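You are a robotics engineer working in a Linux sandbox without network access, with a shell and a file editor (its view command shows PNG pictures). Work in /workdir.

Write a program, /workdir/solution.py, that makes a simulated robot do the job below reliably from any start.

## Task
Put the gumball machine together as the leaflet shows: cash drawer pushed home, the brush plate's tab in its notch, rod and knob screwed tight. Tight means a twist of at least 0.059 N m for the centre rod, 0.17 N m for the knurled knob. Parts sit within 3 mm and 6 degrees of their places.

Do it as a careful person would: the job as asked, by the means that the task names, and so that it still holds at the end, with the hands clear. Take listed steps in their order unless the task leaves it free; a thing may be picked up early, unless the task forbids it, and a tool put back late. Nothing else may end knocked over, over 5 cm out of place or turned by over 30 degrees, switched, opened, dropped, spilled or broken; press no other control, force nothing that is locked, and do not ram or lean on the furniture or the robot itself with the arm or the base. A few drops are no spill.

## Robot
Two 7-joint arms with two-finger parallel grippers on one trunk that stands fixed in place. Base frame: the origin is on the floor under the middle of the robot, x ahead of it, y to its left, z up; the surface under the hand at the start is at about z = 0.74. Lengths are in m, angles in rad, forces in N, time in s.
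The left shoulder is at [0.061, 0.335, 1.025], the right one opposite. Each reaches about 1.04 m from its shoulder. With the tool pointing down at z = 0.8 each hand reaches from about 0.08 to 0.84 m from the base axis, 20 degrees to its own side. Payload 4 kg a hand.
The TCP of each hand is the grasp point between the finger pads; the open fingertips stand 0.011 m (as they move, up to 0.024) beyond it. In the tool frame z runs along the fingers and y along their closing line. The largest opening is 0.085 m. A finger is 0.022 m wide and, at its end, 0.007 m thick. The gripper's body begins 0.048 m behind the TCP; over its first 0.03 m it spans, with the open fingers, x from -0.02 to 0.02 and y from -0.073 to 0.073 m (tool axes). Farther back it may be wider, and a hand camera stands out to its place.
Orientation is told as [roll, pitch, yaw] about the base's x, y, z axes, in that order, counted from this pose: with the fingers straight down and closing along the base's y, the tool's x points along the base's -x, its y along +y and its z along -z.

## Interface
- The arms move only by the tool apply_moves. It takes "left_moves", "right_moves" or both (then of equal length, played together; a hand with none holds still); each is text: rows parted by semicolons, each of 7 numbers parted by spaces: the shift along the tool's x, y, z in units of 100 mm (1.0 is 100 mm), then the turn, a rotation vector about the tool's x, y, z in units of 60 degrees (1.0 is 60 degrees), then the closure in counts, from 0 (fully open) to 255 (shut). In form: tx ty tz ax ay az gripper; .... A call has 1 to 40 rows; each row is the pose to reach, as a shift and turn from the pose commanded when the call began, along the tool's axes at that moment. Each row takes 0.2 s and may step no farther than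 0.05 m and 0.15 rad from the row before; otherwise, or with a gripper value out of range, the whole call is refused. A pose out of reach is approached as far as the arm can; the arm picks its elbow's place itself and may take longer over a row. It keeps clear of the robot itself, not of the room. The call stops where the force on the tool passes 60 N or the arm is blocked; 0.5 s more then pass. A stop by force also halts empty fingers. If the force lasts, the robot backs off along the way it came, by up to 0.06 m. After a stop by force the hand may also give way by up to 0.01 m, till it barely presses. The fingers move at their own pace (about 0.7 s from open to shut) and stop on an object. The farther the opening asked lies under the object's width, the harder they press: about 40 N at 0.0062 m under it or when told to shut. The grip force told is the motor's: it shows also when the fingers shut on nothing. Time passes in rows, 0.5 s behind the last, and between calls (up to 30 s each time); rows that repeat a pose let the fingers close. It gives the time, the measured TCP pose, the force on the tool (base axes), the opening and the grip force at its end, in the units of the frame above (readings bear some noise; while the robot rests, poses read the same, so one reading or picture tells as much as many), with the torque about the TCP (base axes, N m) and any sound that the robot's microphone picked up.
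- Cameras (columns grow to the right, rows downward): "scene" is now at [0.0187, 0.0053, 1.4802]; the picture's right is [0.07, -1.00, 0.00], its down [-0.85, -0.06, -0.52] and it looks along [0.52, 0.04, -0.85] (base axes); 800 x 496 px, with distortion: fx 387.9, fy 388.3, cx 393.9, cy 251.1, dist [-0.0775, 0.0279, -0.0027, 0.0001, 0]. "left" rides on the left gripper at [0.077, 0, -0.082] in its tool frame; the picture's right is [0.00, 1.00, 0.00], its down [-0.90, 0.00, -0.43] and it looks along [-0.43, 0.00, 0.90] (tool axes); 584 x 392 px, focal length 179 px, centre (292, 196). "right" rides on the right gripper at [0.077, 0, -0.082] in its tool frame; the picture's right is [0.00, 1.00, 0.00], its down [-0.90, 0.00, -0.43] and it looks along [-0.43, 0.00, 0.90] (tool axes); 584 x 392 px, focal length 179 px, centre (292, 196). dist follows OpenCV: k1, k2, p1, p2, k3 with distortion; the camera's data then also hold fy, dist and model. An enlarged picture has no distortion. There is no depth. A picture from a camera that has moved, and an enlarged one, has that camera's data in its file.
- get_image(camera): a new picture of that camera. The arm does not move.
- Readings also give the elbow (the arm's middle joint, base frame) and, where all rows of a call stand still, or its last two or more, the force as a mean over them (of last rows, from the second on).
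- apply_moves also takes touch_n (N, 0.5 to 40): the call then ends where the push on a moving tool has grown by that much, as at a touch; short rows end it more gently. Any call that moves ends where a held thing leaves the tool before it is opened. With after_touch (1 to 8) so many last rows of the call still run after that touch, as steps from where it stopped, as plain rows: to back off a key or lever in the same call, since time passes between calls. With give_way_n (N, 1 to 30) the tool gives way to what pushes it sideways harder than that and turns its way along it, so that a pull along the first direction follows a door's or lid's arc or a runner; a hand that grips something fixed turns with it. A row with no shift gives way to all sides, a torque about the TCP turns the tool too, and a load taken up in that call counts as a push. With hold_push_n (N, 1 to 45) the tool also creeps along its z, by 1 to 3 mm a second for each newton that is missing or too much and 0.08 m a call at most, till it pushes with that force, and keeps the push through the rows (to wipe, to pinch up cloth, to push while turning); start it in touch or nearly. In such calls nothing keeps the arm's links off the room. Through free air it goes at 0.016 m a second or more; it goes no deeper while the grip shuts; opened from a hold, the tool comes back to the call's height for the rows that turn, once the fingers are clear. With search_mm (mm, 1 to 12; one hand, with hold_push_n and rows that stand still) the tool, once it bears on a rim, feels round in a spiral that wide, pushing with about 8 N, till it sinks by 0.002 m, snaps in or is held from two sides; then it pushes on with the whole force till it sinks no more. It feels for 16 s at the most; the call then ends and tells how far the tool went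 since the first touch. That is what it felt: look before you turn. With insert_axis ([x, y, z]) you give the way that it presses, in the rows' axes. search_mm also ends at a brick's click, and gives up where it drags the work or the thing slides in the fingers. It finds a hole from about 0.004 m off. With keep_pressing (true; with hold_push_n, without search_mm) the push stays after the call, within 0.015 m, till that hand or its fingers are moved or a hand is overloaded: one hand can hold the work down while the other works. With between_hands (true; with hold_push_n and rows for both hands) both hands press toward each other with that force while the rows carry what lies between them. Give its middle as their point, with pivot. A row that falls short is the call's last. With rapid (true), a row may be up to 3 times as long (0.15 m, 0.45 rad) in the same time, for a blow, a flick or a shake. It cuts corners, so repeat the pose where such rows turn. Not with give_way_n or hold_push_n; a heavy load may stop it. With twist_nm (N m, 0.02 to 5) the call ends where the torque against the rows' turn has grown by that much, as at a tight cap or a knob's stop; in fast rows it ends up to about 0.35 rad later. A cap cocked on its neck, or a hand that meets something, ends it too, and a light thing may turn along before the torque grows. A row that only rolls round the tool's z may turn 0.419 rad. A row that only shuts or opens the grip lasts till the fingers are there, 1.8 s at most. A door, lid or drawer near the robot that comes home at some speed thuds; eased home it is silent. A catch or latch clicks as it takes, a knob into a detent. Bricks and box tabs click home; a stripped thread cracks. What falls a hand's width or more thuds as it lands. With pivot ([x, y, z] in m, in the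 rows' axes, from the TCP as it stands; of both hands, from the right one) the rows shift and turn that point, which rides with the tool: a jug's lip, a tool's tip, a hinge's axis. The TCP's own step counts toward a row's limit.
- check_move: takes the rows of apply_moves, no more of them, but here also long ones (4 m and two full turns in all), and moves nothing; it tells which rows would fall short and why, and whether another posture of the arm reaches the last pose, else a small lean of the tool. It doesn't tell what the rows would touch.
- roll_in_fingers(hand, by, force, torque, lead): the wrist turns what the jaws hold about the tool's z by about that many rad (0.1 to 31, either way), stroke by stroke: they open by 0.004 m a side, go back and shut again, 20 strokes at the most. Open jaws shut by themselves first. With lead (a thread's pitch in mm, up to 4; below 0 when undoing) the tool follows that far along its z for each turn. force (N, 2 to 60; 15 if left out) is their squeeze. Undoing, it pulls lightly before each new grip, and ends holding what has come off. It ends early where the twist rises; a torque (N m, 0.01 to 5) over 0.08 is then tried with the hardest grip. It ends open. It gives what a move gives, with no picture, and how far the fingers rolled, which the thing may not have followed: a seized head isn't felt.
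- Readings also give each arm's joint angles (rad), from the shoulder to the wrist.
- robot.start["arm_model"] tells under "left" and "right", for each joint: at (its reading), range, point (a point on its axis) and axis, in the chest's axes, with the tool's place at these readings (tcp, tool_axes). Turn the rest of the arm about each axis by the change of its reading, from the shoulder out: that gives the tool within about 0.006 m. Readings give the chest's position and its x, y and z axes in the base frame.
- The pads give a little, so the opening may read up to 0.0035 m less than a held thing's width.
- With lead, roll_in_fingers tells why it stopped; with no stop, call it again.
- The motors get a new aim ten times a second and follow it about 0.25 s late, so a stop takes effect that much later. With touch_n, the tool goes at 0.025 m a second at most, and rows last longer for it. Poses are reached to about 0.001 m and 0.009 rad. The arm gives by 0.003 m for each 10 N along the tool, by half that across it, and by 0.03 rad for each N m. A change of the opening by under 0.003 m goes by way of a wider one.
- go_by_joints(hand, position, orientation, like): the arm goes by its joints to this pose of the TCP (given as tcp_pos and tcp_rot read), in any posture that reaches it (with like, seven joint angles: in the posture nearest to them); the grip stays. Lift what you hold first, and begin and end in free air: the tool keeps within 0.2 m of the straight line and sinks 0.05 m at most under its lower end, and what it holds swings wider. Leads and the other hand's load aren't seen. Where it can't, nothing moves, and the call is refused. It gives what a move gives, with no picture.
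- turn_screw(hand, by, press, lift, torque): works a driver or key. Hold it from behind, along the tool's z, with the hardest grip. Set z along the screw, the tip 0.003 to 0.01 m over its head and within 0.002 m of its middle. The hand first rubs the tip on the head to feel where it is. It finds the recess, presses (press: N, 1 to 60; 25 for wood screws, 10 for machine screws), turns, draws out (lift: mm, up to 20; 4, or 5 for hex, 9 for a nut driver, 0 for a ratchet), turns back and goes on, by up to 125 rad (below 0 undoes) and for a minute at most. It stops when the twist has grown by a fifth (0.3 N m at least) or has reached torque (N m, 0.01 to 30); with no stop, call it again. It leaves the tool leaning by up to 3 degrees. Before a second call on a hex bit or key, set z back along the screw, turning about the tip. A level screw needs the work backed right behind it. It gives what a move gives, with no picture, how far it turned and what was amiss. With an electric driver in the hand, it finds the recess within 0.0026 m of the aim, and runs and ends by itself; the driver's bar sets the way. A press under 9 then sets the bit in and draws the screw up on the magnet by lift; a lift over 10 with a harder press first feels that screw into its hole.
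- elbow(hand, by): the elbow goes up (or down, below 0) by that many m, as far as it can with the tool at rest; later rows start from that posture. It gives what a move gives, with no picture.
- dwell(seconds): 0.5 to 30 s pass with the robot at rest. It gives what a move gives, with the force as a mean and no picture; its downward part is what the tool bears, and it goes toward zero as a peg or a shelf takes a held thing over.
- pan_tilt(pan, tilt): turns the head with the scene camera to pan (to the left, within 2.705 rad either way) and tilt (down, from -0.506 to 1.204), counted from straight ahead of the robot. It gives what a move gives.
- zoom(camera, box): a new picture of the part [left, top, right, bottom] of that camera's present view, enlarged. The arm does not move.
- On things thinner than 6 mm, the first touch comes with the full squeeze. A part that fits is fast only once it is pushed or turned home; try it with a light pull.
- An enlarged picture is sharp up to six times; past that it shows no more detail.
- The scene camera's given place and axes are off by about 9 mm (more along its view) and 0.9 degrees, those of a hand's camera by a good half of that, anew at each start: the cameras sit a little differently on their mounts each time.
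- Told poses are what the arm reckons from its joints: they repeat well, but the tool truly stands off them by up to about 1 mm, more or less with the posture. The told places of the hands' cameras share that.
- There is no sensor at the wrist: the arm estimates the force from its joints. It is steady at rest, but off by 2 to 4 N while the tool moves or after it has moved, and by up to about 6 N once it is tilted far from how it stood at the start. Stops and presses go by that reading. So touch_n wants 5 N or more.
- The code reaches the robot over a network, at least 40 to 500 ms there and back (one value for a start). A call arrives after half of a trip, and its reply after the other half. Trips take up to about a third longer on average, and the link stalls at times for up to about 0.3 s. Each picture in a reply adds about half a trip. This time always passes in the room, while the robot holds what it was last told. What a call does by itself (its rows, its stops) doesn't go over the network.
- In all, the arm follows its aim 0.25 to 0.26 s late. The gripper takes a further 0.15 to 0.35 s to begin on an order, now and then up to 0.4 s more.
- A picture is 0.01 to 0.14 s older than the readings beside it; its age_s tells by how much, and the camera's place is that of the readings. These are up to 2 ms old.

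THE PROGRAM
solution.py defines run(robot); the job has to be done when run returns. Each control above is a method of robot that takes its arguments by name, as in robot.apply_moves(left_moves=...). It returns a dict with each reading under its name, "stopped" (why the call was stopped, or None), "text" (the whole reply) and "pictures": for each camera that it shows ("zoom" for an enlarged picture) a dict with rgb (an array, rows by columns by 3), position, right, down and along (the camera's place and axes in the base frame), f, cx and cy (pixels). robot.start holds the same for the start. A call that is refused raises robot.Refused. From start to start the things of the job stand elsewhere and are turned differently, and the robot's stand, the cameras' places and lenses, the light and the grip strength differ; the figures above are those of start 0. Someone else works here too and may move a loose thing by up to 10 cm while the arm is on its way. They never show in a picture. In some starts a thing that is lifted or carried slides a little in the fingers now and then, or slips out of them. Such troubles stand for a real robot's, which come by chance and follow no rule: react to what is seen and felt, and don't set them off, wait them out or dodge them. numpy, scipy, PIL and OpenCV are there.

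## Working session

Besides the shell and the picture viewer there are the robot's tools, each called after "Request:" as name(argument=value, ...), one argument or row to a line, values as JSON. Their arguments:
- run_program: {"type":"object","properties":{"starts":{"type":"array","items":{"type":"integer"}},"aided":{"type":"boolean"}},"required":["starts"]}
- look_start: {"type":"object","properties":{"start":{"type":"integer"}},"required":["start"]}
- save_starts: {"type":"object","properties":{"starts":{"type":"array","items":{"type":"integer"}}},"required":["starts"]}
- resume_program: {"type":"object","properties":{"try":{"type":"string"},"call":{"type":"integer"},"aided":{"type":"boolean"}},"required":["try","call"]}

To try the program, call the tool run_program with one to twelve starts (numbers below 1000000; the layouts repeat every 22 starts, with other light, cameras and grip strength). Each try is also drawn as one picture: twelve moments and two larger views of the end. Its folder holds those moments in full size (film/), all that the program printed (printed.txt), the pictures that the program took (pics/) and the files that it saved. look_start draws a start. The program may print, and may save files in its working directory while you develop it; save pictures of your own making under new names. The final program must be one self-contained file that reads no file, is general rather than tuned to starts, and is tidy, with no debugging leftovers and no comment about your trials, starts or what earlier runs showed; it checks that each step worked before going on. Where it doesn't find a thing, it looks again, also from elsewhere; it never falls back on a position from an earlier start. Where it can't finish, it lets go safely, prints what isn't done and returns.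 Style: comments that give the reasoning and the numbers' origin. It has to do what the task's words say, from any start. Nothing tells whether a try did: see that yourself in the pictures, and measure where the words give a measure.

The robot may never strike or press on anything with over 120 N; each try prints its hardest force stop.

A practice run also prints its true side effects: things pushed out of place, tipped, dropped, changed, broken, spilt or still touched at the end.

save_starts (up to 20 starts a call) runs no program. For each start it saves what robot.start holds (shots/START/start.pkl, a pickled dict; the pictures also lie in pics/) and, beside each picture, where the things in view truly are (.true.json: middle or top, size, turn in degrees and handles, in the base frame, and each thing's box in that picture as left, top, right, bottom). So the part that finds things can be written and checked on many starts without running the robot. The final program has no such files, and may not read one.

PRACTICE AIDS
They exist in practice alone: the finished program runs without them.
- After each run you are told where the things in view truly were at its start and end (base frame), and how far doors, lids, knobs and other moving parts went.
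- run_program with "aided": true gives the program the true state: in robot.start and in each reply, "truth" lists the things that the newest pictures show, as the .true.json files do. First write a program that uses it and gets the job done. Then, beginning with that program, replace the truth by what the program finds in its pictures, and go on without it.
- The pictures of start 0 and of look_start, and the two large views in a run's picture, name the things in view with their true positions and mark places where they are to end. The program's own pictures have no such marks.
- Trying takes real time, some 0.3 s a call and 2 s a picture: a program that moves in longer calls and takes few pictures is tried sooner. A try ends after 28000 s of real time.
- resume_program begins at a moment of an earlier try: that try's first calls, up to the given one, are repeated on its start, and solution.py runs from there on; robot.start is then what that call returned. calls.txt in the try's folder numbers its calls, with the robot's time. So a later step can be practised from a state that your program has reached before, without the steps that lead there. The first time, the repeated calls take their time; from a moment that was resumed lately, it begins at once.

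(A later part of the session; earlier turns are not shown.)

```bash
cd /workdir; grep -v "close_up\|HUNT" runs/020_start10/printed.txt | head -20 | cut -c1-250; echo; sed -n '/SLIDE/,$p' runs/020_start7/printed.txt | grep -v "  ! " | head -60 | cut -c1-200; echo; head -30 runs/020_start0/printed.txt | cut -c1-200; grep -n "^[0-9]* .* s" runs/020_start10/calls.txt | sed -n 129,136p
```

```text
[15 48s]   face err [ 0.4 -0.9  0. ] y0.1 tt0
[64 162s] calibrated left [-1.8  0.5  0.1 -3.7  2.2  5.3]
[68 175s]   calibrate body m 0.45/1.00 lean 0.0 err [ 6.1  2.9 13.1] y0.1 tt0
[84 213s] calibrated right [ 0.5  1.2 16.2  2.6 -5.  -5.2]
[86 220s] scene [ 5.6  1.1  8.  -6.6  9.6 17.6] | body [-0.5  0.5  0. ] y-0.1 rod [0.3 0.1 0. ] y-0.2 block [0.3 0.1 0. ] y-0.2 lid [-0.3  0.3  0. ] wheel [0.4 0.4 0. ] drawer [0.9 1.1 0. ] y-0.2 ring [0.5 0.6 0. ] plate [-0.5 -0.1  0. ] y-140.9 glob
[87 220s] ASIDE lid
[87 220s] GRASP lid left h -0.78 t 0.00 cost 0.14
[91 232s]   grasp lid m 0.84/1.00 lean 0.0 err [-0.2  0.6  0. ] tt0
[94 237s]   opening 21.5
[98 241s]   look_in_hand lid m 0.80/0.77 lean 0.2 err [ 0.8  0.4 -0.2] tt0
[100 246s]   ! apply_moves stopped in row 11 (left hand): the force on the tool changed by as much as was asked; the commanded pose now lies on the row's line, as far along as the tool got []
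[100 246s]   lowered short 0.1 off [-0.1 -0.5] F [0.4 1.6 4.6]
[104 255s] SLIDE [-100.  -60.]
[104 255s] GRASP body right h 0.45 t 0.00 cost 0.00
[108 264s]   grasp body m 0.65/0.96 lean 0.0 err [-0.2  0.6  0. ] y0.1 tt0
[111 269s]   opening 14.1
[120 286s]   face err [-0.  1.  0.] y-0.2 tt0
[123 293s] GRASP drawer right h 1.15 t 0.15 cost 0.98
[127 303s]   grasp drawer m 0.66/0.93 lean 0.0 err [1.  1.4 0. ] y-0.2 tt0
[130 308s]   opening 14.1

[106 251s] SLIDE [-60. -60.]
[106 251s] GRASP body left h -0.36 t 0.00 cost 0.00
[110 259s]   grasp body m 0.63/0.95 lean 0.0 err [-0.3  0.3  0. ] y0.5 tt0
[113 264s]   opening 14.0
[119 273s]   close_up body m 0.66/1.00 lean 0.0 err [-0.6  0.   0. ] y0.1 tt0
[123 287s]   close_up body m 0.52/1.00 lean 0.0 err [-0.7  1.1  0. ] y0.1 tt0
[127 302s]   close_up body m 0.59/1.00 lean 0.0 err [-0.9  0.3  0. ] y179.4 tt0
[127 302s]   face err [-0.6  0.   0. ] y0.1 tt0
[130 310s] GRASP drawer right h 0.22 t 0.00 cost 0.30
[134 321s]   grasp drawer m 0.82/1.00 lean 0.0 err [ 0.6 -0.2  0. ] y0.4 tt0
[137 326s]   opening 14.0
[141 334s]   look_in_hand drawer m 0.85/0.81 lean 0.2 err [-0.6  0.2 -0.1] y-0.1 tt0
[143 335s]   sight body m 0.67/0.19 lean 0.0 err [-0.6  0.1  0. ] y0.1 tt0
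[152 350s]   drawer_gap body m 0.60/1.00 lean 0.0 err [-0.2  0.5  0. ] y0.6 tt0
[152 350s]   drawer_gap drawer m 0.56/1.00 lean 0.0 err [-0.5  0.2  0. ] y-0.4 tt0
[152 350s]   gap 27.4
[161 370s]   drawer_gap body m 0.64/1.00 lean 0.0 err [-0.2  0.4  0. ] y0.4 tt0
[161 370s]   drawer_gap drawer m 0.65/1.00 lean 0.0 err [-0.5 -0.2  0. ] y0.4 tt0
[161 370s]   gap 0.6
[163 375s] GRASP wheel left h -0.18 t 0.00 cost 0.00
[167 383s]   grasp wheel m 0.89/1.00 lean 0.0 err [-0.9 -0.3  0. ] tt0
[170 388s]   opening 23.9
[174 394s]   look_in_hand wheel m 0.75/0.73 lean 0.2 err [-0.3  0.2 -0.4] tt0
[176 395s]   sight body m 0.71/0.77 lean 0.0 err [-0.5 -0.1  0. ] y0.1 tt0
[178 401s]   lowered short 0.1 off [-0.2 -0.7] F [-0.3  1.2  3.4]
[182 406s]   check wheel m 0.83/1.00 lean 0.0 err [-0.2 -0.2  0. ] tt0
[184 410s] GRASP plate left h -1.23 t 0.00 cost 0.12
[188 418s]   grasp plate m 0.82/1.00 lean 0.0 err [-0.8 -0.3  0. ] y0.4 tt0
[191 423s]   opening 32.8
[195 429s]   look_in_hand plate m 0.67/0.69 lean 0.4 err [-0.6  0.3  0.4] y-0.3 tt0
[197 430s]   sight body m 0.71/0.81 lean 0.0 err [-0.8 -0.   0. ] y0.2 tt0
[199 436s]   lowered short 2.0 off [-0.7 -0.3] F [-0.8  1.1  0.6]
[201 447s]   felt short 1.7 off [1.6 0.1]
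[205 451s]   look_in_hand plate m 0.45/0.69 lean 0.1 err [-1.1 -1.4  2.3] y-15.6 tt4
[207 453s]   sight body m 0.65/0.80 lean 0.0 err [-0.6 -0.2  0. ] y0.1 tt0
[209 458s]   lowered short 2.0 off [ 0.5 -0.7] F [-1.1  0.1  1.2]
[211 469s]   felt short 1.9 off [ 1.3 -0.2]
[215 473s]   look_in_hand plate m 0.50/0.69 lean 0.1 err [-0.3 -0.8  1. ] y-17.3 tt3
[217 475s]   sight body m 0.68/0.80 lean 0.0 err [-0.7 -0.1  0. ] y0.3 tt0
[219 480s]   lowered short 1.9 off [ 0.7 -0. ] F [-1.9  1.1  5.1]
[221 494s]   felt short 2.0 off [-0.8 -0.9]
Trying again: the plate does not go down.
[225 501s]   look_in_hand plate m 0.72/0.64 lean 5.5 err [-0.8 -0.6  4.6] y-19.6 tt6
[227 505s]   lowered short 1.1 off [1.3 0. ] F [-0.2  0.8  3.8]
[231 513s] GRASP plate left h -1.23 t 0.00 cost 0.12
[235 520s]   grasp plate m 0.77/1.00 lean 0.0 err [-0.9 -0.7  0. ] y-5.7 tt0
[238 525s]   opening 32.8
[242 531s]   look_in_hand plate m 0.63/0.69 lean 0.2 err [-1.4  0.4  0.5] y-3.5 tt0
[244 532s]   sight body m 0.68/0.81 lean 0.0 err [-0.9  0.1  0. ] y0.3 tt0
[246 538s]   lowered short 2.9 off [-0.3 -0.6] F [-0.8  1.2 -0.3]
[247 542s]   felt short 0.2 off [0.4 0.3]
[251 546s]   check plate m 0.56/1.00 lean 0.0 err [-1.   0.2  0. ] y0.0 tt0
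[253 551s] GRASP rod right h 0.85 t 0.45 cost 0.91
[257 559s]   grasp rod m -0.04/1.00 lean 0.0 err [-7.7  2.9  0. ] y-1.3 tt0
Trying again: the rod is no longer where it was.
Traceback (most recent call last):
  File "solution.py", line 1836, in run
    try: _run(_Robot(robot))
         ~~~~^^^^^^^^^^^^^^^
  File "solution.py", line 1766, in run

[10 33s]   close_up body m 0.75/1.00 lean 0.0 err [ 2.5  2.2 -0.6] y90.1 tt0
[13 42s]   close_up body m 0.62/1.00 lean 0.0 err [-0.7 -2.6 -1.1] y-179.8 tt0
[13 42s]   face err [2.5 2.2 0. ] y90.1 tt0
[16 52s]   close_up block m 0.94/1.00 lean 0.0 err [ 2.9  1.6 -0.9] y-0.3 tt0
[20 64s]   close_up lid m 0.86/1.00 lean 0.0 err [ 0.6 -1.  -2.5] tt0
[23 71s]   close_up wheel m 0.90/1.00 lean 0.0 err [ 1.6 -0.6  0.7] tt0
[26 77s]   close_up drawer m 0.78/1.00 lean 0.0 err [ 0.3 -0.6 -1.5] y-0.2 tt0
[29 84s]   close_up ring m 0.82/1.00 lean 0.0 err [ 0.7  0.3 -4.3] tt0
[32 89s]   close_up plate m 0.73/1.00 lean 0.0 err [ 0.7  0.7 -1.5] y115.9 tt0
[35 94s]   close_up globe m 0.65/1.00 lean 0.0 err [ 0.8  0.4 -1. ] tt0
[38 102s]   close_up knob m 0.74/1.00 lean 0.0 err [ 1.3 -0.5  2. ] tt0
[61 171s] calibrated left [ 1.5  1.7 -0.7 -0.9  7.9  2.1]
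[84 244s] calibrated right [-1.5  0.1 -3.1 -4.2  3.6  1. ]
[86 253s] scene [ -4.5  -4.5   7.4 -13.  -17.9   2.1] | body [-0.7  0.3  0. ] y90.1 rod [-0.9 -0.3  0. ] y-0.4 block [-0.9 -0.3  0. ] y-0.4 lid [ 0.3 -0.2  0. ] wheel [ 0.7 -0.7  0. ] drawer [-0.4 -0.
[87 253s] ASIDE wheel
[87 253s] GRASP wheel left h -0.61 t 0.15 cost 0.58
[91 268s]   grasp wheel m 0.85/1.00 lean 0.0 err [-0.6 -0.2  0. ] tt0
[94 274s]   opening 23.7
[98 280s]   look_in_hand wheel m 0.74/0.69 lean 0.0 err [-0.4  0.   0. ] tt0
[100 286s]   ! apply_moves stopped in row 11 (left hand): the force on the tool changed by as much as was asked; the commanded pose now lies on the row's line, as far along as the tool got []
[100 286s]   lowered short -0.1 off [-0.1  0.9] F [-1.3 -1.1 -1.4]
[104 295s] SLIDE [-60.   0.]
[104 295s] GRASP body left h -0.51 t 0.00 cost 0.00
[108 305s]   grasp body m 0.69/0.91 lean 0.0 err [-0.7  0.6  0. ] y90.1 tt0
[111 312s]   opening 14.0
[117 322s]   close_up body m 0.69/1.00 lean 0.0 err [-0.7  0.   0. ] y0.7 tt0
[121 337s]   close_up body m 0.54/1.00 lean 0.0 err [-1.   0.3  0. ] y0.1 tt0
[125 351s]   close_up body m 0.58/1.00 lean 0.0 err [ 0.  -0.6  0. ] y179.7 tt0
[129 368s]   close_up body m 0.63/1.00 lean 0.0 err [-1.   0.2  0. ] y179.6 tt0
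[133 382s]   close_up body m 0.61/1.00 lean 0.0 err [-0.6 -0.2  0. ] y1.1 tt0
129:129 307.1 s apply_moves
130:130 308.5 s apply_moves
131:131 309.8 s apply_moves
132:132 317.9 s apply_moves
133:133 319.1 s dwell
134:134 319.2 s zoom
135:135 320.7 s dwell
136:136 320.9 s zoom
```

```bash
cd /workdir; python3 dev/lv.py 020_start0 3 121 125 129 133 180 184; cp pics/m1.png pics/m2.png; python3 dev/lv.py 020_start10 3 117 120 127 134 136 139; python3 -c "
import cv2,numpy as np
cv2.imwrite('/workdir/pics/m1.png',np.vstack([cv2.imread('/workdir/pics/m2.png'),cv2.imread('/workdir/pics/m1.png')]))"
```

```text
(no output)
```

View /workdir/pics/m1.png

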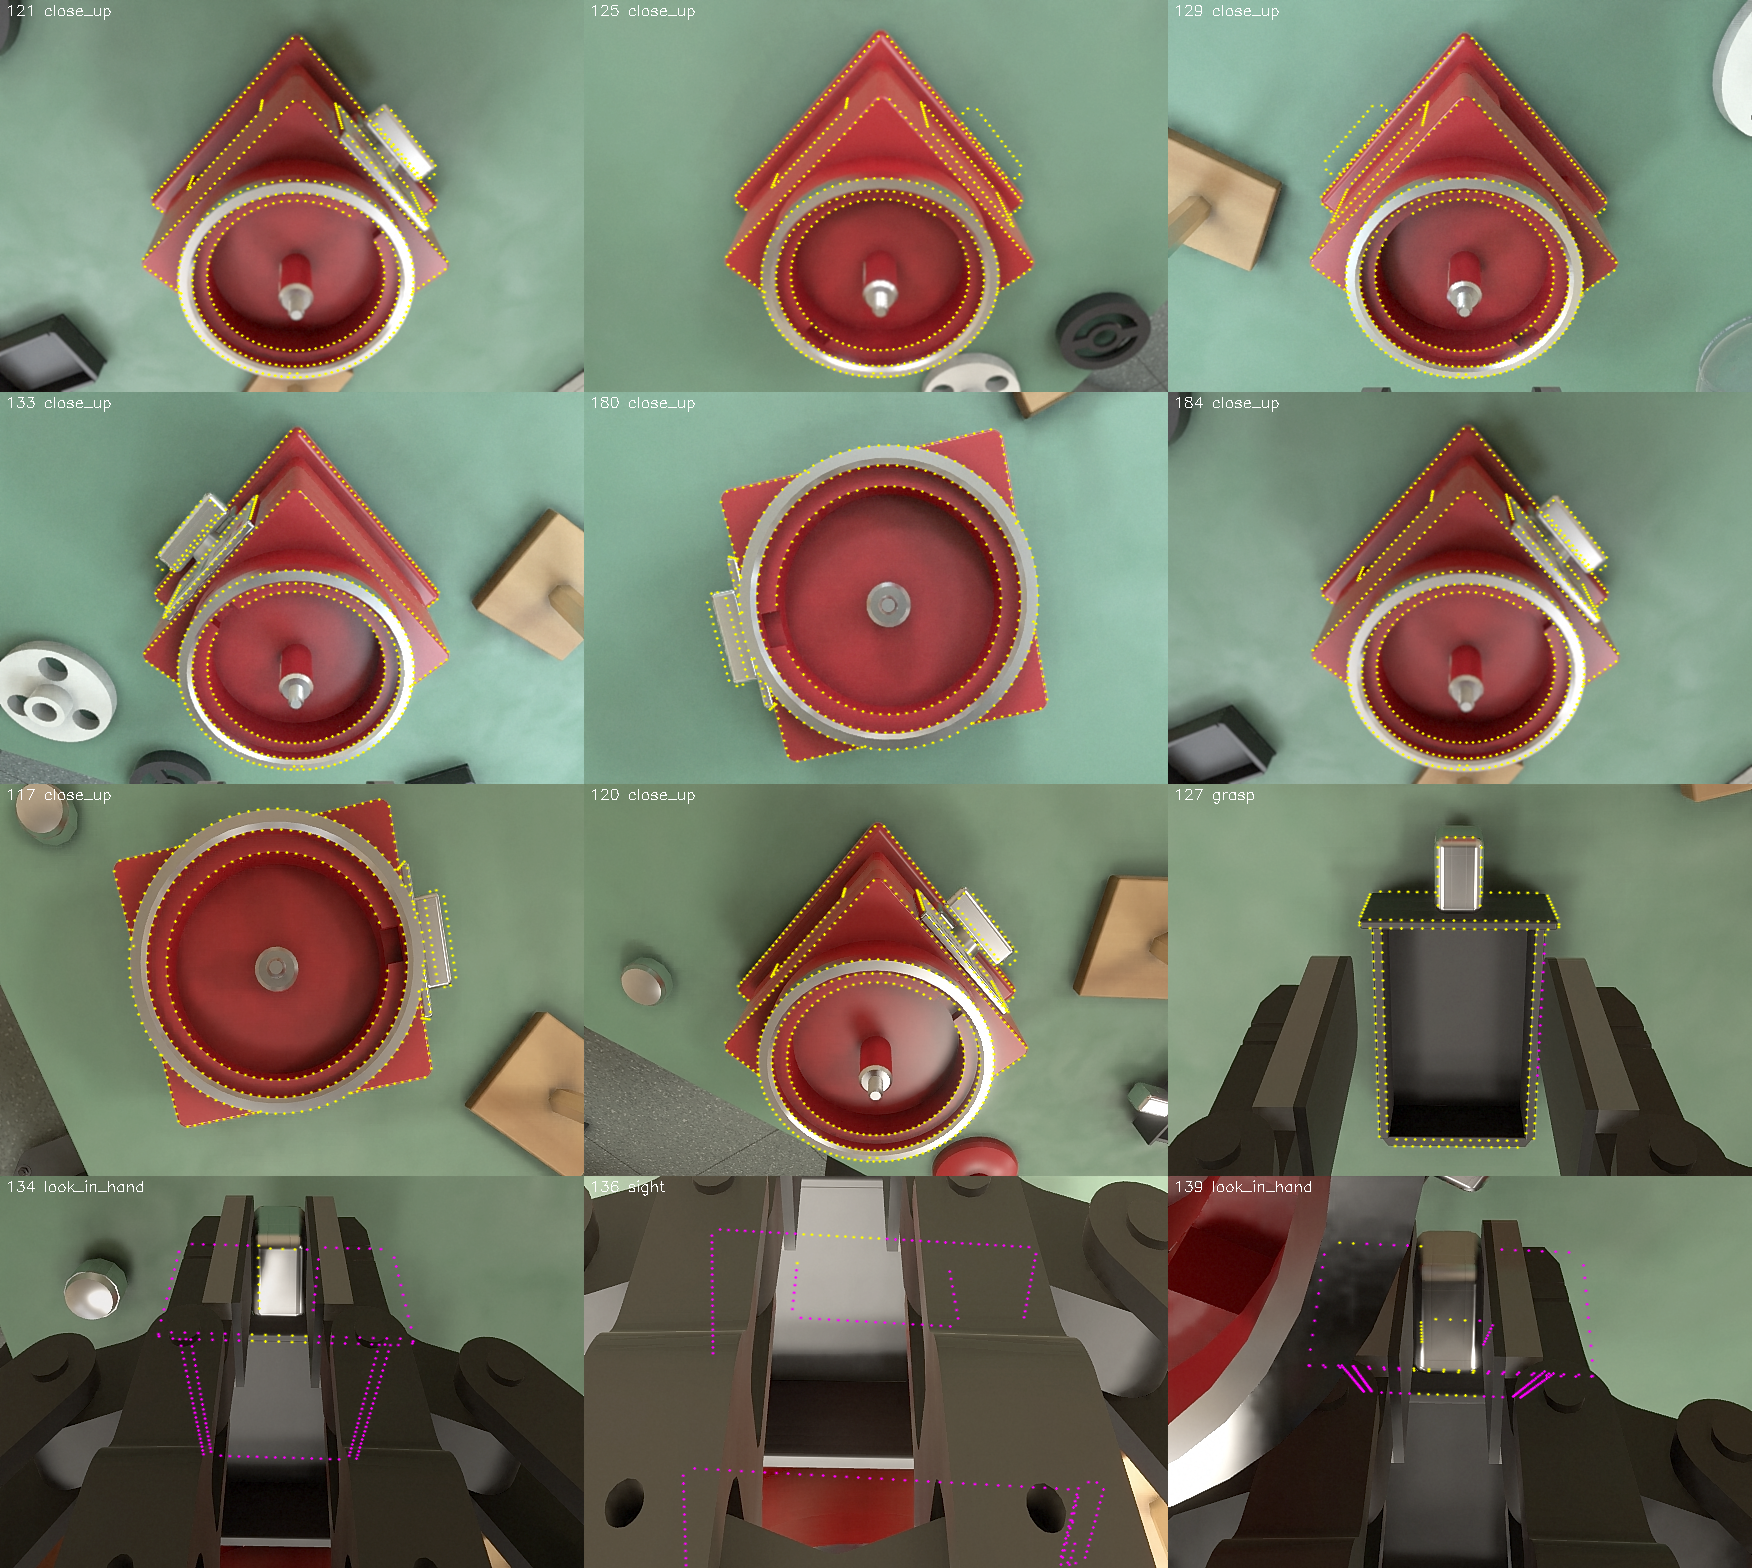

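```bash
cd /workdir; ls; wc -l src/*; cat src/s1_base.py src/s2_shapes.py
```

```text
dev
pics
runs
shots
solution.py
src
start0
   92 src/s1_base.py
  163 src/s2_shapes.py
  204 src/s3_view.py
  108 src/s4_find.py
  208 src/s5_arm.py
  372 src/s6_plan.py
  244 src/s7_scout.py
  383 src/s8_job.py
 1774 total
"""Puts the gumball machine together.

The leaflet's order is drawer, wheel, brush plate, rod, globe, top ring, lid, knob.

Seeing:   every part is a small model of its edges. The scene camera finds the parts roughly.
          The hand cameras, whose mounts are first measured on a part, fit the edges to a few
          tenths of a millimetre: on the table, in the fingers and on the machine.
Planning: for each part a hand, a grip and a way are chosen that are in reach and clear of the
          other things. Where there is none, the part is first set down at a better place. The
          body is slid nearer if a hand could not work over it.
Mounting: parts go on by touch. Depth and a picture have to agree that a part is home before
          the next one is fetched.

Lengths are in m and angles in rad, but for the part models, which are in mm.
"""
from collections import namedtuple
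from functools import cached_property
from itertools import product

import cv2
import numpy as np
from scipy.optimize import least_squares
from scipy.spatial.transform import Rotation

TABLE = 0.740       # height of the table top
MM = 0.001
UP = np.array([0.0, 0.0, 1.0])
norm = np.linalg.norm


class Setback(Exception):
    """A step has failed, and may be tried again after a new look. lost: a part whose place is no
    longer known."""

    def __init__(self, text, lost=None):
        super().__init__(text)
        self.lost = lost


class GiveUp(Exception):
    """The job cannot go on."""


def wrap(angle, period=2 * np.pi):
    return (angle + period / 2) % period - period / 2


def unit(angle):
    """The level direction at this angle (or directions, at these angles)."""
    return np.stack([np.cos(angle), np.sin(angle), np.zeros_like(angle)], axis=-1)


def spin(rotvec):
    return cv2.Rodrigues(np.asarray(rotvec, float))[0]


def frame(origin, axes):
    result = np.eye(4)
    result[:3, :3], result[:3, 3] = axes, origin
    return result


def upright(xy, yaw=0.0, z=TABLE):
    """The frame of a part that stands level. Its origin is the middle of its foot."""
    return frame([xy[0], xy[1], z], spin(UP * yaw))


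def moved(pose, change):
    """The frame, shifted by change[:3] and turned about its origin by change[3:] (base axes)."""
    return frame(pose[:3, 3] + change[:3], spin(change[3:]) @ pose[:3, :3])


def put(pose, points):
    return points @ pose[:3, :3].T + pose[:3, 3]


def yaw_of(pose):
    return np.arctan2(pose[1, 0] - pose[0, 1], pose[0, 0] + pose[1, 1])


def lean_of(pose):
    return np.arccos(np.clip(pose[2, 2], -1, 1))


def apart(a, b):
    """The level distance between two frames."""
    return norm(a[:2, 3] - b[:2, 3])


def corners(x0, x1, y0, y1, z0, z1):
    return np.array(list(product((x0, x1), (y0, y1), (z0, z1))), float)


# ---------------------------------------------------------------- the parts

def arc(radius, z, first=0, last=360, at=(0, 0)):
    """Points (every 3 mm) and directions of a level circle or a piece of one."""
    count = max(int(np.radians(last - first) * radius / 3), (last - first) // 30, 2)
    angles = np.radians(first + (last - first) * (np.arange(count) + 0.5) / count)
    return np.c_[radius * unit(angles) + [*at, z], unit(angles + np.pi / 2)]


def line(*stops):
    """Points and directions of straight edges from stop to stop."""
    pieces = []
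    for a, b in zip(np.array(stops, float), np.array(stops[1:], float)):
        count = max(2, int(norm(b - a) / 3))
        along = (np.arange(count)[:, None] + 1) / (count + 1)
        pieces.append(np.c_[a + (b - a) * along, np.tile((b - a) / norm(b - a), (count, 1))])
    return np.vstack(pieces)


def oblong(x0, x1, y0, y1, z):
    return line((x0, y0, z), (x1, y0, z), (x1, y1, z), (x0, y1, z), (x0, y0, z))


def hexagon(radius, z):
    return line(*(radius * unit(np.radians(30 + 60 * np.arange(7.0))) + z * UP))


class Shape:
    """What a camera can see of a part, in the part's own frame.

    edges:  arcs and lines.
    walls:  (radius, bottom, top) of round walls, whose outline depends on the viewpoint.
    ball:   (radius, middle's height, bottom, top) of a round belly, likewise.
    tubes:  (inner radius, outer radius, bottom, top), and
    blocks: (x0, x1, y0, y1, bottom, top): the solids that hide edges behind them.
    period: the turn after which it looks the same; 0 for any turn.
    flip:   the x about which it looks nearly the same after half a turn, if any.
    colour: its class in View.colours, and patch: (radius, height) of a disc that shows it.
    """

    def __init__(self, edges, walls=(), ball=None, tubes=(), blocks=(), period=0.0,
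                 flip=None, colour=None, patch=None):
        self.fixed, self.walls, self.ball = np.vstack(edges), walls, ball
        self.tubes, self.blocks, self.period = tubes, blocks, period
        self.flip, self.colour, self.patch = flip, colour, patch
        circle = unit(np.arange(16) * np.pi / 8)
        self.solids = [corners(*block) * MM for block in blocks]
        self.solids += [np.r_[r * circle + low * UP, r * circle + high * UP] * MM
                        for _, r, low, high in tubes]
        if ball:
            radius, middle, low, high = ball
            self.solids.append(np.vstack([np.sqrt(radius ** 2 - (z - middle) ** 2) * circle + z * UP
                                          for z in np.linspace(low, high, 7)]) * MM)
            self.solids += [(r * circle + top * UP) * MM for r, _, top in walls]
        self.hull = np.vstack(self.solids)
        self.height = self.hull[:, 2].max()
        self.radius = norm(self.hull[:, :2], axis=1).max()
        # For planning, upright columns: middle x and y, half length and width, rounding, top.
        columns = [((x0 + x1) / 2, (y0 + y1) / 2, (x1 - x0) / 2, (y1 - y0) / 2, 0, top)
                   for x0, x1, y0, y1, _, top in blocks]
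        columns += [(0, 0, 0, 0, r, top) for *_, r, _, top in (*tubes, *walls)]
        if ball:
            columns += [(0, 0, 0, 0, ball[0] * np.cos(a), ball[1] + ball[0] * np.sin(a + 0.35))
                        for a in (0, 0.35, 0.7)]
        self.columns = np.array(columns) * MM

    def edges(self, pose, camera):
        """The points and directions (own frame, m) of the edges that the camera's place sees."""
        eye = (camera - pose[:3, 3]) @ pose[:3, :3] / MM
        found = [self.fixed]
        for radius, low, high in self.walls:
            if norm(eye[:2]) > radius:
                for side in (-1, 1):
                    foot = radius * unit(np.arctan2(eye[1], eye[0])
                                         + side * np.arccos(radius / norm(eye[:2])))
                    found.append(line(foot + low * UP, foot + high * UP))
        if self.ball:
            radius, middle, low, high = self.ball
            sight = eye - middle * UP
            share = radius / norm(sight)
            axes = np.linalg.svd(sight[None])[2][[1, 2, 0]]
            ring = arc(radius * np.sqrt(1 - share ** 2), 0)
            ring = np.c_[ring[:, :3] @ axes + sight * share ** 2 + middle * UP, ring[:, 3:] @ axes]
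            found.append(ring[(ring[:, 2] > low) & (ring[:, 2] < high)])
        found = np.vstack(found)
        rays = eye - found[:, :3]
        rays /= norm(rays, axis=1, keepdims=True)
        x, y, z = (found[:, None, :3] + rays[:, None] * np.geomspace(1.5, 130, 40)[:, None]).T
        r = np.hypot(x, y)
        skin = 0.4      # so that an edge isn't hidden by the solid that it belongs to
        hidden = np.zeros(x.shape, bool)
        for inner, outer, low, high in self.tubes:
            hidden |= ((r > inner + skin * (inner > 0)) & (r < outer - skin)
                       & (z > low) & (z < high - skin))
        for x0, x1, y0, y1, low, high in self.blocks:
            hidden |= ((x > x0 + skin) & (x < x1 - skin) & (y > y0 + skin) & (y < y1 - skin)
                       & (z > low) & (z < high - skin))
        found = found[~hidden.any(axis=0)]
        return found[:, :3] * MM, found[:, 3:]


# All sizes are measured in hand-camera pictures. Chrome sides mirror the table, so chrome parts
# are known mainly by their top edges.
SHAPES = dict(
    # The body's x points out of the drawer's slot, its -y to the notch and the coin handle.
    body=Shape([arc(48, 100.7), arc(42.6, 98.9),                                # chrome rim
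                arc(37.3, 93.7, -80, 260),                                      # ledge, with the notch
                oblong(-49.5, 49.5, -49.5, 49.5, 77.3), oblong(-57.2, 57.2, -57.2, 57.2, 11),
                line((49.5, -26.5, 13), (49.5, -26.5, 36), (49.5, 26.5, 36), (49.5, 26.5, 13)),   # slot
                line((-28.7, -52.8, 34), (28.7, -52.8, 34), (28.7, -52.8, 75.7),
                     (-28.7, -52.8, 75.7), (-28.7, -52.8, 34)),                 # coin plate
                oblong(-18.6, 18.6, -69.5, -62, 57.5)],                         # coin handle
               tubes=[(37.3, 48, 77, 94), (42.7, 48, 94, 100)],
               blocks=[(-57.5, 57.5, -57.5, 57.5, 0, 11), (-49.5, 49.5, -49.5, 49.5, 0, 77),
                       (-18.6, 18.6, -69.5, -62, 47, 57)],
               period=2 * np.pi, colour='red', patch=(55, 45)),
    # The drawer's x points to its handle.
    drawer=Shape([line((25.8, -24.7, 21.6), (-50, -24.7, 21.6)), line((25.8, 24.7, 21.6), (-50, 24.7, 21.6)),
                  line((-52, -22.7, 20), (-52, 22.7, 20)),
                  line((25.8, -22.1, 21.6), (-48, -22.1, 21.6), (-48, 22.1, 21.6), (25.8, 22.1, 21.6)),
                  line((25.8, -24.7, 0), (-52, -24.7, 0), (-52, 24.7, 0), (25.8, 24.7, 0)),
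                  oblong(25.8, 28.3, -27.8, 27.8, 24.9),
                  line((28.3, -27.8, 24.9), (28.3, -27.8, 0), (28.3, 27.8, 0), (28.3, 27.8, 24.9)),
                  line((28.3, -6, 20.4), (51, -6, 20.4), (51, 6, 20.4), (28.3, 6, 20.4))],
                 blocks=[(-52, 25.8, -24.7, 24.7, 0, 21), (25.8, 28.3, -27.8, 27.8, 0, 24.9),
                         (28.3, 52, -6, 6, 4, 20)],
                 period=2 * np.pi, flip=-12, colour='black', patch=(27, 12)),
    wheel=Shape([arc(36.55, 11), arc(36.55, 0), arc(12, 25.5), arc(7.4, 25.5)],
                tubes=[(0, 36.5, 0, 11), (7.4, 12, 11, 25.5)], colour='white', patch=(35, 11)),
    # The plate's -y points to its tab.
    plate=Shape([arc(36.4, 3, -80, 260), arc(32.2, 3, -18, 198), arc(16.5, 14.1), arc(12.4, 14.1),
                 line((-5.3, -36, 3), (-5.3, -42, 3), (5.3, -42, 3), (5.3, -36, 3)),
                 line((17, -6.1, 3), (30, -10.8, 3)), line((-17, -6.1, 3), (-30, -10.8, 3))],
                tubes=[(32.3, 36.4, 0, 3), (12.4, 16.5, 0, 14)],
                period=2 * np.pi, colour='pale', patch=(35, 3)),
    rod=Shape([arc(2, 135), hexagon(6.85, 106), hexagon(6.85, 0),
               *(line(6.85 * unit(a), 6.85 * unit(a) + 106 * UP) for a in np.radians(30 + 60 * np.arange(6)))],
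              walls=[(3, 107, 134)], tubes=[(0, 6.2, 0, 106), (0, 3, 106, 135)], period=np.pi / 3),
    block=Shape([oblong(-35, 35, -30, 30, 11.7), oblong(-35, 35, -30, 30, 0)],
                blocks=[(-35, 35, -30, 30, 0, 11.7)], period=np.pi, colour='wood', patch=(32, 12)),
    globe=Shape([arc(26.1, 109.4), arc(25.4, 112.5)], walls=[(26.1, 100, 113)], ball=(57.7, 47.8, 8, 98),
                colour='glass', patch=(52, 48)),
    ring=Shape([arc(29.8, 13), arc(29.8, 0), arc(21.9, 13), arc(12, 13), arc(8.1, 13)],
               walls=[(29.8, 0, 13)], tubes=[(22, 29.8, 0, 13)], colour='black', patch=(29, 10)),
    lid=Shape([arc(33.9, 5.9), arc(33.9, 0), arc(11, 26), arc(3.6, 26)],
              tubes=[(0, 34, 0, 6), (0, 29, 6, 11), (0, 21, 11, 15), (0, 11, 15, 26)],
              colour='red', patch=(33, 8)),
    knob=Shape([arc(12.28, 4.1), arc(12.28, 14.1), arc(10.45, 16.9)], walls=[(12.28, 4.1, 14.1)],
               tubes=[(0, 12.3, 0, 14.1), (0, 10.5, 14.1, 16.9)], colour='pale', patch=(11, 16)))
# What still shows of a part once it is in the machine.
MOUNTED = dict(
    SHAPES,
    drawer=Shape([oblong(25.8, 28.3, -27.8, 27.8, 24.9),
                  line((28.3, -27.8, 24.9), (28.3, -27.8, 0), (28.3, 27.8, 0), (28.3, 27.8, 24.9)),
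                  line((28.3, -6, 20.4), (51, -6, 20.4), (51, 6, 20.4), (28.3, 6, 20.4))],
                 blocks=[(25.8, 28.3, -27.8, 27.8, 0, 24.9), (28.3, 52, -6, 6, 4, 20)], period=2 * np.pi),
    wheel=Shape([arc(36.55, 11), arc(12, 25.5), arc(7.4, 25.5)],
                tubes=[(7.4, 12, 11, 25.5), (37.3, 48, 0, 16), (42.7, 48, 16, 22)]),
    rod=Shape([arc(2, 135), hexagon(6.85, 106)], walls=[(3, 107, 134)],
              tubes=[(0, 6.2, 0, 106), (0, 3, 106, 135)], period=np.pi / 3))
PEG = 0.012     # the rod stands this high on its block
```

```bash
cd /workdir; cat src/s3_view.py src/s4_find.py
```

```text
# ---------------------------------------------------------------- pictures

def ramp(value, low, high):
    return np.clip((value - low) / (high - low), 0, 1)


def camera_of(picture):
    return frame(picture['position'], np.array([picture['right'], picture['down'], picture['along']]).T)


def zoom_box(picture, camera, points):
    """The part of a camera's whole picture that shows these points, at most six times enlarged."""
    size = np.array(picture['rgb'].shape[1::-1])
    local = put(np.linalg.inv(camera), points)
    pixels = local[:, :2] / np.maximum(local[:, 2:], 0.02) * picture['f'] + [picture['cx'], picture['cy']]
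    low, high = np.clip([pixels.min(axis=0), pixels.max(axis=0)], 0, size)
    extent = size * np.clip(((high - low) / size).max(), 1 / 6, 1)
    corner = np.clip((low + high - extent) / 2, 0, size - extent)
    return [int(value) for value in (*corner, *(corner + extent))]


class View:
    """A picture without distortion. mount corrects the told frame of its camera: a shift and a
    turn, both in the camera's axes."""

    def __init__(self, picture, told, mount):
        self.told = told
        self.focal = picture['f']
        self.centre = np.array([picture['cx'], picture['cy']]) - 0.5
        self.size = np.array(picture['rgb'].shape[1::-1])
        # Logarithms make contrasts independent of the light. Hue counts double: glass and
        # chrome differ from the green table by little else.
        red, green, blue = np.log(picture['rgb'].astype(np.float32) + 16).transpose(2, 0, 1)
        self.channels = np.dstack([(red + green + blue) / 3, 2 * (red - green), blue - green])
        self.hidden = self.fingers = np.zeros(picture['rgb'].shape[:2], np.uint8)
        self.fields = {}
        self.remount(mount)

    def remount(self, mount):
        camera = self.told @ frame(mount[:3], spin(mount[3:]))
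        self.eye, self.axes = camera[:3, 3], camera[:3, :3]

    def pixels(self, points):
        local = (points - self.eye) @ self.axes
        return local[..., :2] / np.maximum(local[..., 2:], 0.005) * self.focal + self.centre

    def scale(self, pose):
        """Pixels for each metre, at this place."""
        return self.focal / max((pose[:3, 3] - self.eye) @ self.axes[:, 2], 0.05)

    def inside(self, pixels):
        return ((pixels > 2) & (pixels < self.size - 3)).all(axis=-1)

    def sample(self, image, pixels):
        """The image's values at these pixels; 0 outside it."""
        u, v = np.moveaxis(np.rint(np.clip(pixels, 0, self.size - 1)).astype(int), -1, 0)
        return image[v, u] * self.inside(pixels)

    def outline(self, pose, solids, margin=2):
        """A mask of what these convex solids cover."""
        mask = np.zeros_like(self.hidden)
        for solid in solids:
            hull = cv2.convexHull(np.clip(self.pixels(put(pose, solid)), -2e4, 2e4).astype(np.int32))
            cv2.fillConvexPoly(mask, hull, 1)
        return cv2.dilate(mask, np.ones((2 * margin + 1,) * 2, np.uint8))

    def hide(self, things):
        """From now on, these things (name: frame) and the fingers are left out of account."""
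        self.hidden = self.fingers.copy()
        for name, pose in things.items():
            self.hidden |= self.outline(pose, SHAPES[name].solids)

    def focus(self, pose, things):
        """Hides what stands before this frame. The globe can be seen through."""
        eye = upright(self.eye)
        self.hide({name: other for name, other in things.items()
                   if name != 'globe' and apart(other, pose) > 0.03 and apart(other, eye) < apart(pose, eye)})

    @cached_property
    def colours(self):
        """How much each pixel belongs to each class of colour, from 0 to 1. All is taken against
        the table's own colour, which takes out the light and the camera's cast."""
        smooth = cv2.GaussianBlur(self.channels, (0, 0), 1.2)
        greenness = -smooth[..., 1] / 2 - smooth[..., 2]
        table = np.median(smooth[greenness > 0.7 * np.percentile(greenness, 97)], axis=0)
        light, red, blue = (smooth - table).transpose(2, 0, 1)
        red = red / 2
        other = ramp(np.hypot(red, blue), 0.06, 0.14)
        pale = other * ramp(-red, -0.75, -0.6) * ramp(blue, -0.1, 0.0)
        return dict(other=other, pale=pale, glass=ramp(red + blue, 0.03, 0.12),
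                    red=ramp(red, 0.8, 1.0),
                    wood=ramp(red, 0.4, 0.5) * ramp(-blue, 0.0, 0.1) * ramp(-red, -1.1, -0.9),
                    black=pale * ramp(-light, 0.3, 0.6),
                    white=pale * ramp(light, 0.05, 0.25))

    def field(self, blur):
        """The edges at this scale, as complex numbers: the size tells how clear an edge is (0 to
        1), the phase is twice its normal's angle, so it doesn't matter which side is lighter."""
        blur = 2 ** (round(2 * np.log2(max(blur, 1))) / 2)
        if blur not in self.fields:
            smooth = cv2.GaussianBlur(self.channels, (0, 0), blur)
            gx, gy = (cv2.Sobel(smooth, -1, i, 1 - i, scale=blur / 8) for i in (1, 0))
            xx, yy, xy = (gx * gx).sum(axis=2), (gy * gy).sum(axis=2), (gx * gy).sum(axis=2)
            peak = cv2.dilate(xx + yy, np.ones((2 * int(blur) + 1,) * 2, np.uint8))
            grain = 3 * np.median((xx + yy)[::4, ::4]) + 0.012 ** 2
            self.fields[blur] = (xx - yy + 2j * xy) / (peak + grain)
        return self.fields[blur]

    def project(self, shape, pose):
        """The shape's visible edge points (own frame), their pixels and the edges' normals."""
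        points, directions = shape.edges(pose, self.eye)
        pixels = self.pixels(put(pose, points))
        along = self.pixels(put(pose, points + 1e-4 * directions)) - pixels
        normals = along[:, ::-1] * [1, -1] / (norm(along, axis=1, keepdims=True) + 1e-9)
        return points, pixels, normals

    def search(self, shape, poses, shifts, step):
        """The best of these frames with any of these shifts, which lie a step apart."""
        field = self.field(0.7 * step * self.scale(poses[0]))
        best = (-np.inf, poses[0])
        for pose in poses:
            points, _, normals = self.project(shape, pose)
            pixels = self.pixels(put(pose, points) + shifts[:, None])
            clear = (self.sample(field, pixels) * (normals @ [1, -1j]) ** 2).real
            score = ((clear - 0.2) * self.sample(1 - self.hidden, pixels)).sum(axis=1)
            if score.max() > best[0]:
                best = (score.max(), moved(pose, np.r_[shifts[score.argmax()], 0, 0, 0]))
        return best[1]

    def clearness(self, shape, pose):
        """For each edge point of the shape: how clear its edge is, and whether it is in sight."""
        _, pixels, normals = self.project(shape, pose)
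        shown = self.sample(1 - self.hidden, pixels)
        field = self.field(0.5 * MM * self.scale(pose))
        return (self.sample(field, pixels) * (normals @ [1, -1j]) ** 2).real * shown, shown

    def match(self, shape, pose):
        """How clearly the picture shows the shape's edges there, and what share of them it could
        show; both from 0 to 1."""
        clear, shown = self.clearness(shape, pose)
        return clear.sum() / max(shown.sum(), 12), shown.mean()

    def evidence(self, shape, pose):
        """An edge that shows speaks for the frame, one that should and doesn't against it."""
        clear, shown = self.clearness(shape, pose)
        return (clear - 0.25 * shown).sum()

    def snap(self, shape, pose, reach):
        """For the shape's edge points, the clearest edges within reach: points, pixels, normals."""
        points, pixels, normals = self.project(shape, pose)
        keep = self.sample(1 - self.hidden, pixels) > 0
        points, pixels, normals = points[keep], pixels[keep], normals[keep]
        if not len(points):
            return points, pixels, normals
        reach = max(reach * self.scale(pose), 1.5)
        across = np.arange(-np.ceil(reach) - 1.5, np.ceil(reach) + 1.6, 0.5)
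        profile = 0
        for along in (-3, -1.5, 0, 1.5, 3):
            grid = ((pixels + along * normals[:, ::-1] * [1, -1])[:, None]
                    + across[:, None] * normals[:, None]).astype(np.float32)
            profile = profile + cv2.remap(self.channels, grid[..., 0], grid[..., 1], cv2.INTER_LINEAR,
                                          borderMode=cv2.BORDER_REPLICATE) / 5
        slope = norm(profile[:, 4:] + profile[:, 3:-1] - profile[:, 1:-3] - profile[:, :-4], axis=2)
        across = across[2:-2]
        left, middle, right = slope[:, :-2], slope[:, 1:-1], slope[:, 2:]
        peaks = np.sqrt(middle) * ((middle >= left) & (middle > right) & (middle > 0.03))
        peaks *= np.exp(-(across[1:-1] / reach) ** 2)
        pick = np.arange(len(points)), peaks.argmax(axis=1)
        bend = np.minimum(left[pick] - 2 * middle[pick] + right[pick], -1e-6)
        offset = across[1:-1][pick[1]] + 0.25 * (left[pick] - right[pick]) / bend
        keep = peaks[pick] > 0
        return points[keep], (pixels + offset[:, None] * normals)[keep], normals[keep]

    def misses(self, pose, snapped):
        """By how many mm the shape's edges miss the snapped ones."""
        points, pixels, normals = snapped
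        miss = ((self.pixels(put(pose, points)) - pixels) * normals).sum(axis=1)
        return miss / (self.scale(pose) * MM)

    def fit(self, shape, pose, freedom, reaches=(2.5, 1.5, 0.8, 0.6)):
        """The frame that lays the shape's edges on the picture's. freedom: the directions, as rows
        of shift and turn, in which it may change."""
        # Unknowns of like size: 1 is a mm, or a turn that moves the part's rim by about that.
        freedom = np.asarray(freedom, float) * [MM, MM, MM, 0.02, 0.02, 0.02]
        for reach in reaches:
            snapped = self.snap(shape, pose, reach * MM)
            if len(snapped[0]) < 8:
                break
            change = solve(lambda x: self.misses(moved(pose, x @ freedom), snapped),
                           len(freedom), reach / 3)
            pose = moved(pose, change @ freedom)
        return pose


def solve(misses, count, tolerance):
    """Least squares from zero, with little weight on misses far over the tolerance. A weak pull
    toward zero keeps unknowns at rest that the picture doesn't tell."""
    return least_squares(lambda x: np.r_[misses(x), 0.03 * x], np.zeros(count), loss='cauchy',
                         f_scale=tolerance, xtol=1e-4, ftol=1e-5, max_nfev=30).x


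SLIDE, TURN, LIFT, LEAN = np.eye(6)[[0, 1]], np.eye(6)[[5]], np.eye(6)[[2]], np.eye(6)[[3, 4]]


# ---------------------------------------------------------------- finding things

CELL = 0.004
CELLS = np.stack(np.meshgrid(np.arange(0.1, 1.3, CELL), np.arange(-0.9, 0.9, CELL), [TABLE],
                             indexing='ij'), axis=-1)[:, :, 0]


def lookup(chart, points):
    """The values that a chart over CELLS has under these points."""
    index = np.rint((points[..., :2] - CELLS[0, 0, :2]) / CELL).astype(int)
    index = np.clip(index, 0, np.array(chart.shape) - 1)
    return chart[index[..., 0], index[..., 1]]


def disc(radius):
    size = 2 * round(radius / CELL) + 1
    return cv2.getStructuringElement(cv2.MORPH_ELLIPSE, (size, size))


def depth_in(mask):
    """How far each cell lies inside the mask; below 0 outside."""
    inner, outer = (cv2.distanceTransform(m.astype(np.uint8), cv2.DIST_L2, 5) for m in (mask, ~mask))
    return (inner - outer) * CELL


class Table:
    """Charts of the table, from a picture of the scene camera.

    top:  how far a cell lies inside the free table top.
    room: how far it is from anything tall. Whatever ends the view of the green top (leaflet,
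          cartons, wall) counts as tall, and so does all that is behind it.
    backdrop: the top with its notches closed, for a part not yet found may have cut those.
    """

    def __init__(self, view, parts):
        pixels = view.pixels(CELLS)
        green = view.sample(view.colours['other'] < 0.5, pixels).astype(np.uint8)
        count, labels = cv2.connectedComponents(cv2.morphologyEx(green, cv2.MORPH_OPEN, disc(0.008)))
        if count < 2:
            raise GiveUp('the table is not in sight')
        green = labels == 1 + np.bincount(labels[labels > 0] - 1).argmax()
        hull = cv2.fillConvexPoly(np.zeros(green.shape, np.uint8),
                                  cv2.convexHull(cv2.findNonZero(green.astype(np.uint8))), 1) > 0
        offset = (CELLS - view.eye)[..., :2]
        distance = norm(offset, axis=2)
        ray = np.rint((np.arctan2(offset[..., 1], offset[..., 0]) + np.pi) / 0.012).astype(int)
        far = np.full(ray.max() + 1, distance[green].min() + 0.1)
        np.maximum.at(far, ray[green], distance[green])
        # Where a part ends the view, the table goes on as far as on both sides of it.
        covered = sum((view.outline(pose, SHAPES[name].solids, 6) for name, pose in parts.items()),
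                      view.fingers) > 0
        cut = view.sample(covered, pixels) & (abs(distance - far[ray]) < 0.01)
        clear = np.setdiff1d(np.arange(len(far)), ray[cut])
        for i in np.unique(ray[cut]):
            after = np.searchsorted(clear, i)
            far[i] = max(far[i], far[clear[max(after - 1, 0):after + 1]].min())
        low = distance <= far[ray]
        for name, pose in parts.items():
            low |= norm((CELLS - pose[:3, 3])[..., :2], axis=2) < SHAPES[name].radius
        self.top, self.room = depth_in(hull & low), depth_in(low)
        self.backdrop = cv2.morphologyEx((self.top > 0.006).astype(np.uint8), cv2.MORPH_CLOSE, disc(0.1))


def steps(span, step):
    return np.arange(-round(span / step), round(span / step) + 1) * step


def settle_on(view, shape, pose, span, turn=0.1, lift=0.0):
    """The frame of a standing part that is known to within span, turn and lift."""
    for step in sorted({max(span / 6, 1.5 * MM), 1.5 * MM}, reverse=True):
        turns = steps(min(shape.period / 2, turn), step / shape.radius)
        shifts = np.array(list(product(steps(span, step), steps(span, step), steps(lift, 0.004))))
        pose = view.search(shape, [moved(pose, np.r_[0, 0, 0, UP * t]) for t in turns], shifts, step)
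        span, turn = 1.4 * step, 1.4 * step / shape.radius
    return view.fit(shape, pose, np.r_[SLIDE, TURN[:shape.period > 0], LIFT[:lift > 0]])


def locate(view, shape, guess, span, lift=0.0):
    """The frame of a standing part whose turn is unknown."""
    pose = settle_on(view, shape, guess, span, np.inf)
    poses = [pose]
    if shape.flip:
        poses.append(pose @ upright((2 * shape.flip * MM, 0), np.pi, 0))
    if shape.flip or lift:
        poses = [settle_on(view, shape, pose, 0.005, lift=lift) for pose in poses]
    return max(poses, key=lambda pose: view.evidence(shape, pose))


def candidates(view, name, table):
    """Frames where the picture may show this part standing, with their matches, the best first.
    Patches of the part's colour and size are proposed, and the edges decide."""
    shape = SHAPES[name]
    radius, height = np.array(shape.patch) * MM
    raised = CELLS + height * UP
    behind = view.eye + (raised - view.eye) * (view.eye[2] - TABLE) / (view.eye[2] - TABLE - height)
    colour = view.sample(view.colours[shape.colour] * (1 - view.hidden), view.pixels(raised))
    colour = (colour * lookup(table.backdrop, behind)).astype(np.float32)
    inner, outer = (cv2.filter2D(colour, -1, disc(r) / disc(r).sum()) for r in (radius, 1.6 * radius))
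    score = cv2.GaussianBlur(inner - 0.6 * outer, (0, 0), 1)
    peaks = np.argwhere((score == cv2.dilate(score, disc(0.7 * radius)))
                        & (score > max(0.3 * score.max(), 0.05)))
    found = []
    for i, j in sorted(peaks, key=lambda at: -score[at[0], at[1]])[:3 if shape.period else 7]:
        pose = locate(view, shape, upright(CELLS[i, j]), max(0.5 * shape.radius, 0.01))
        found.append((view.match(shape, pose)[0], pose))
    return sorted(found, key=lambda entry: -entry[0])
```

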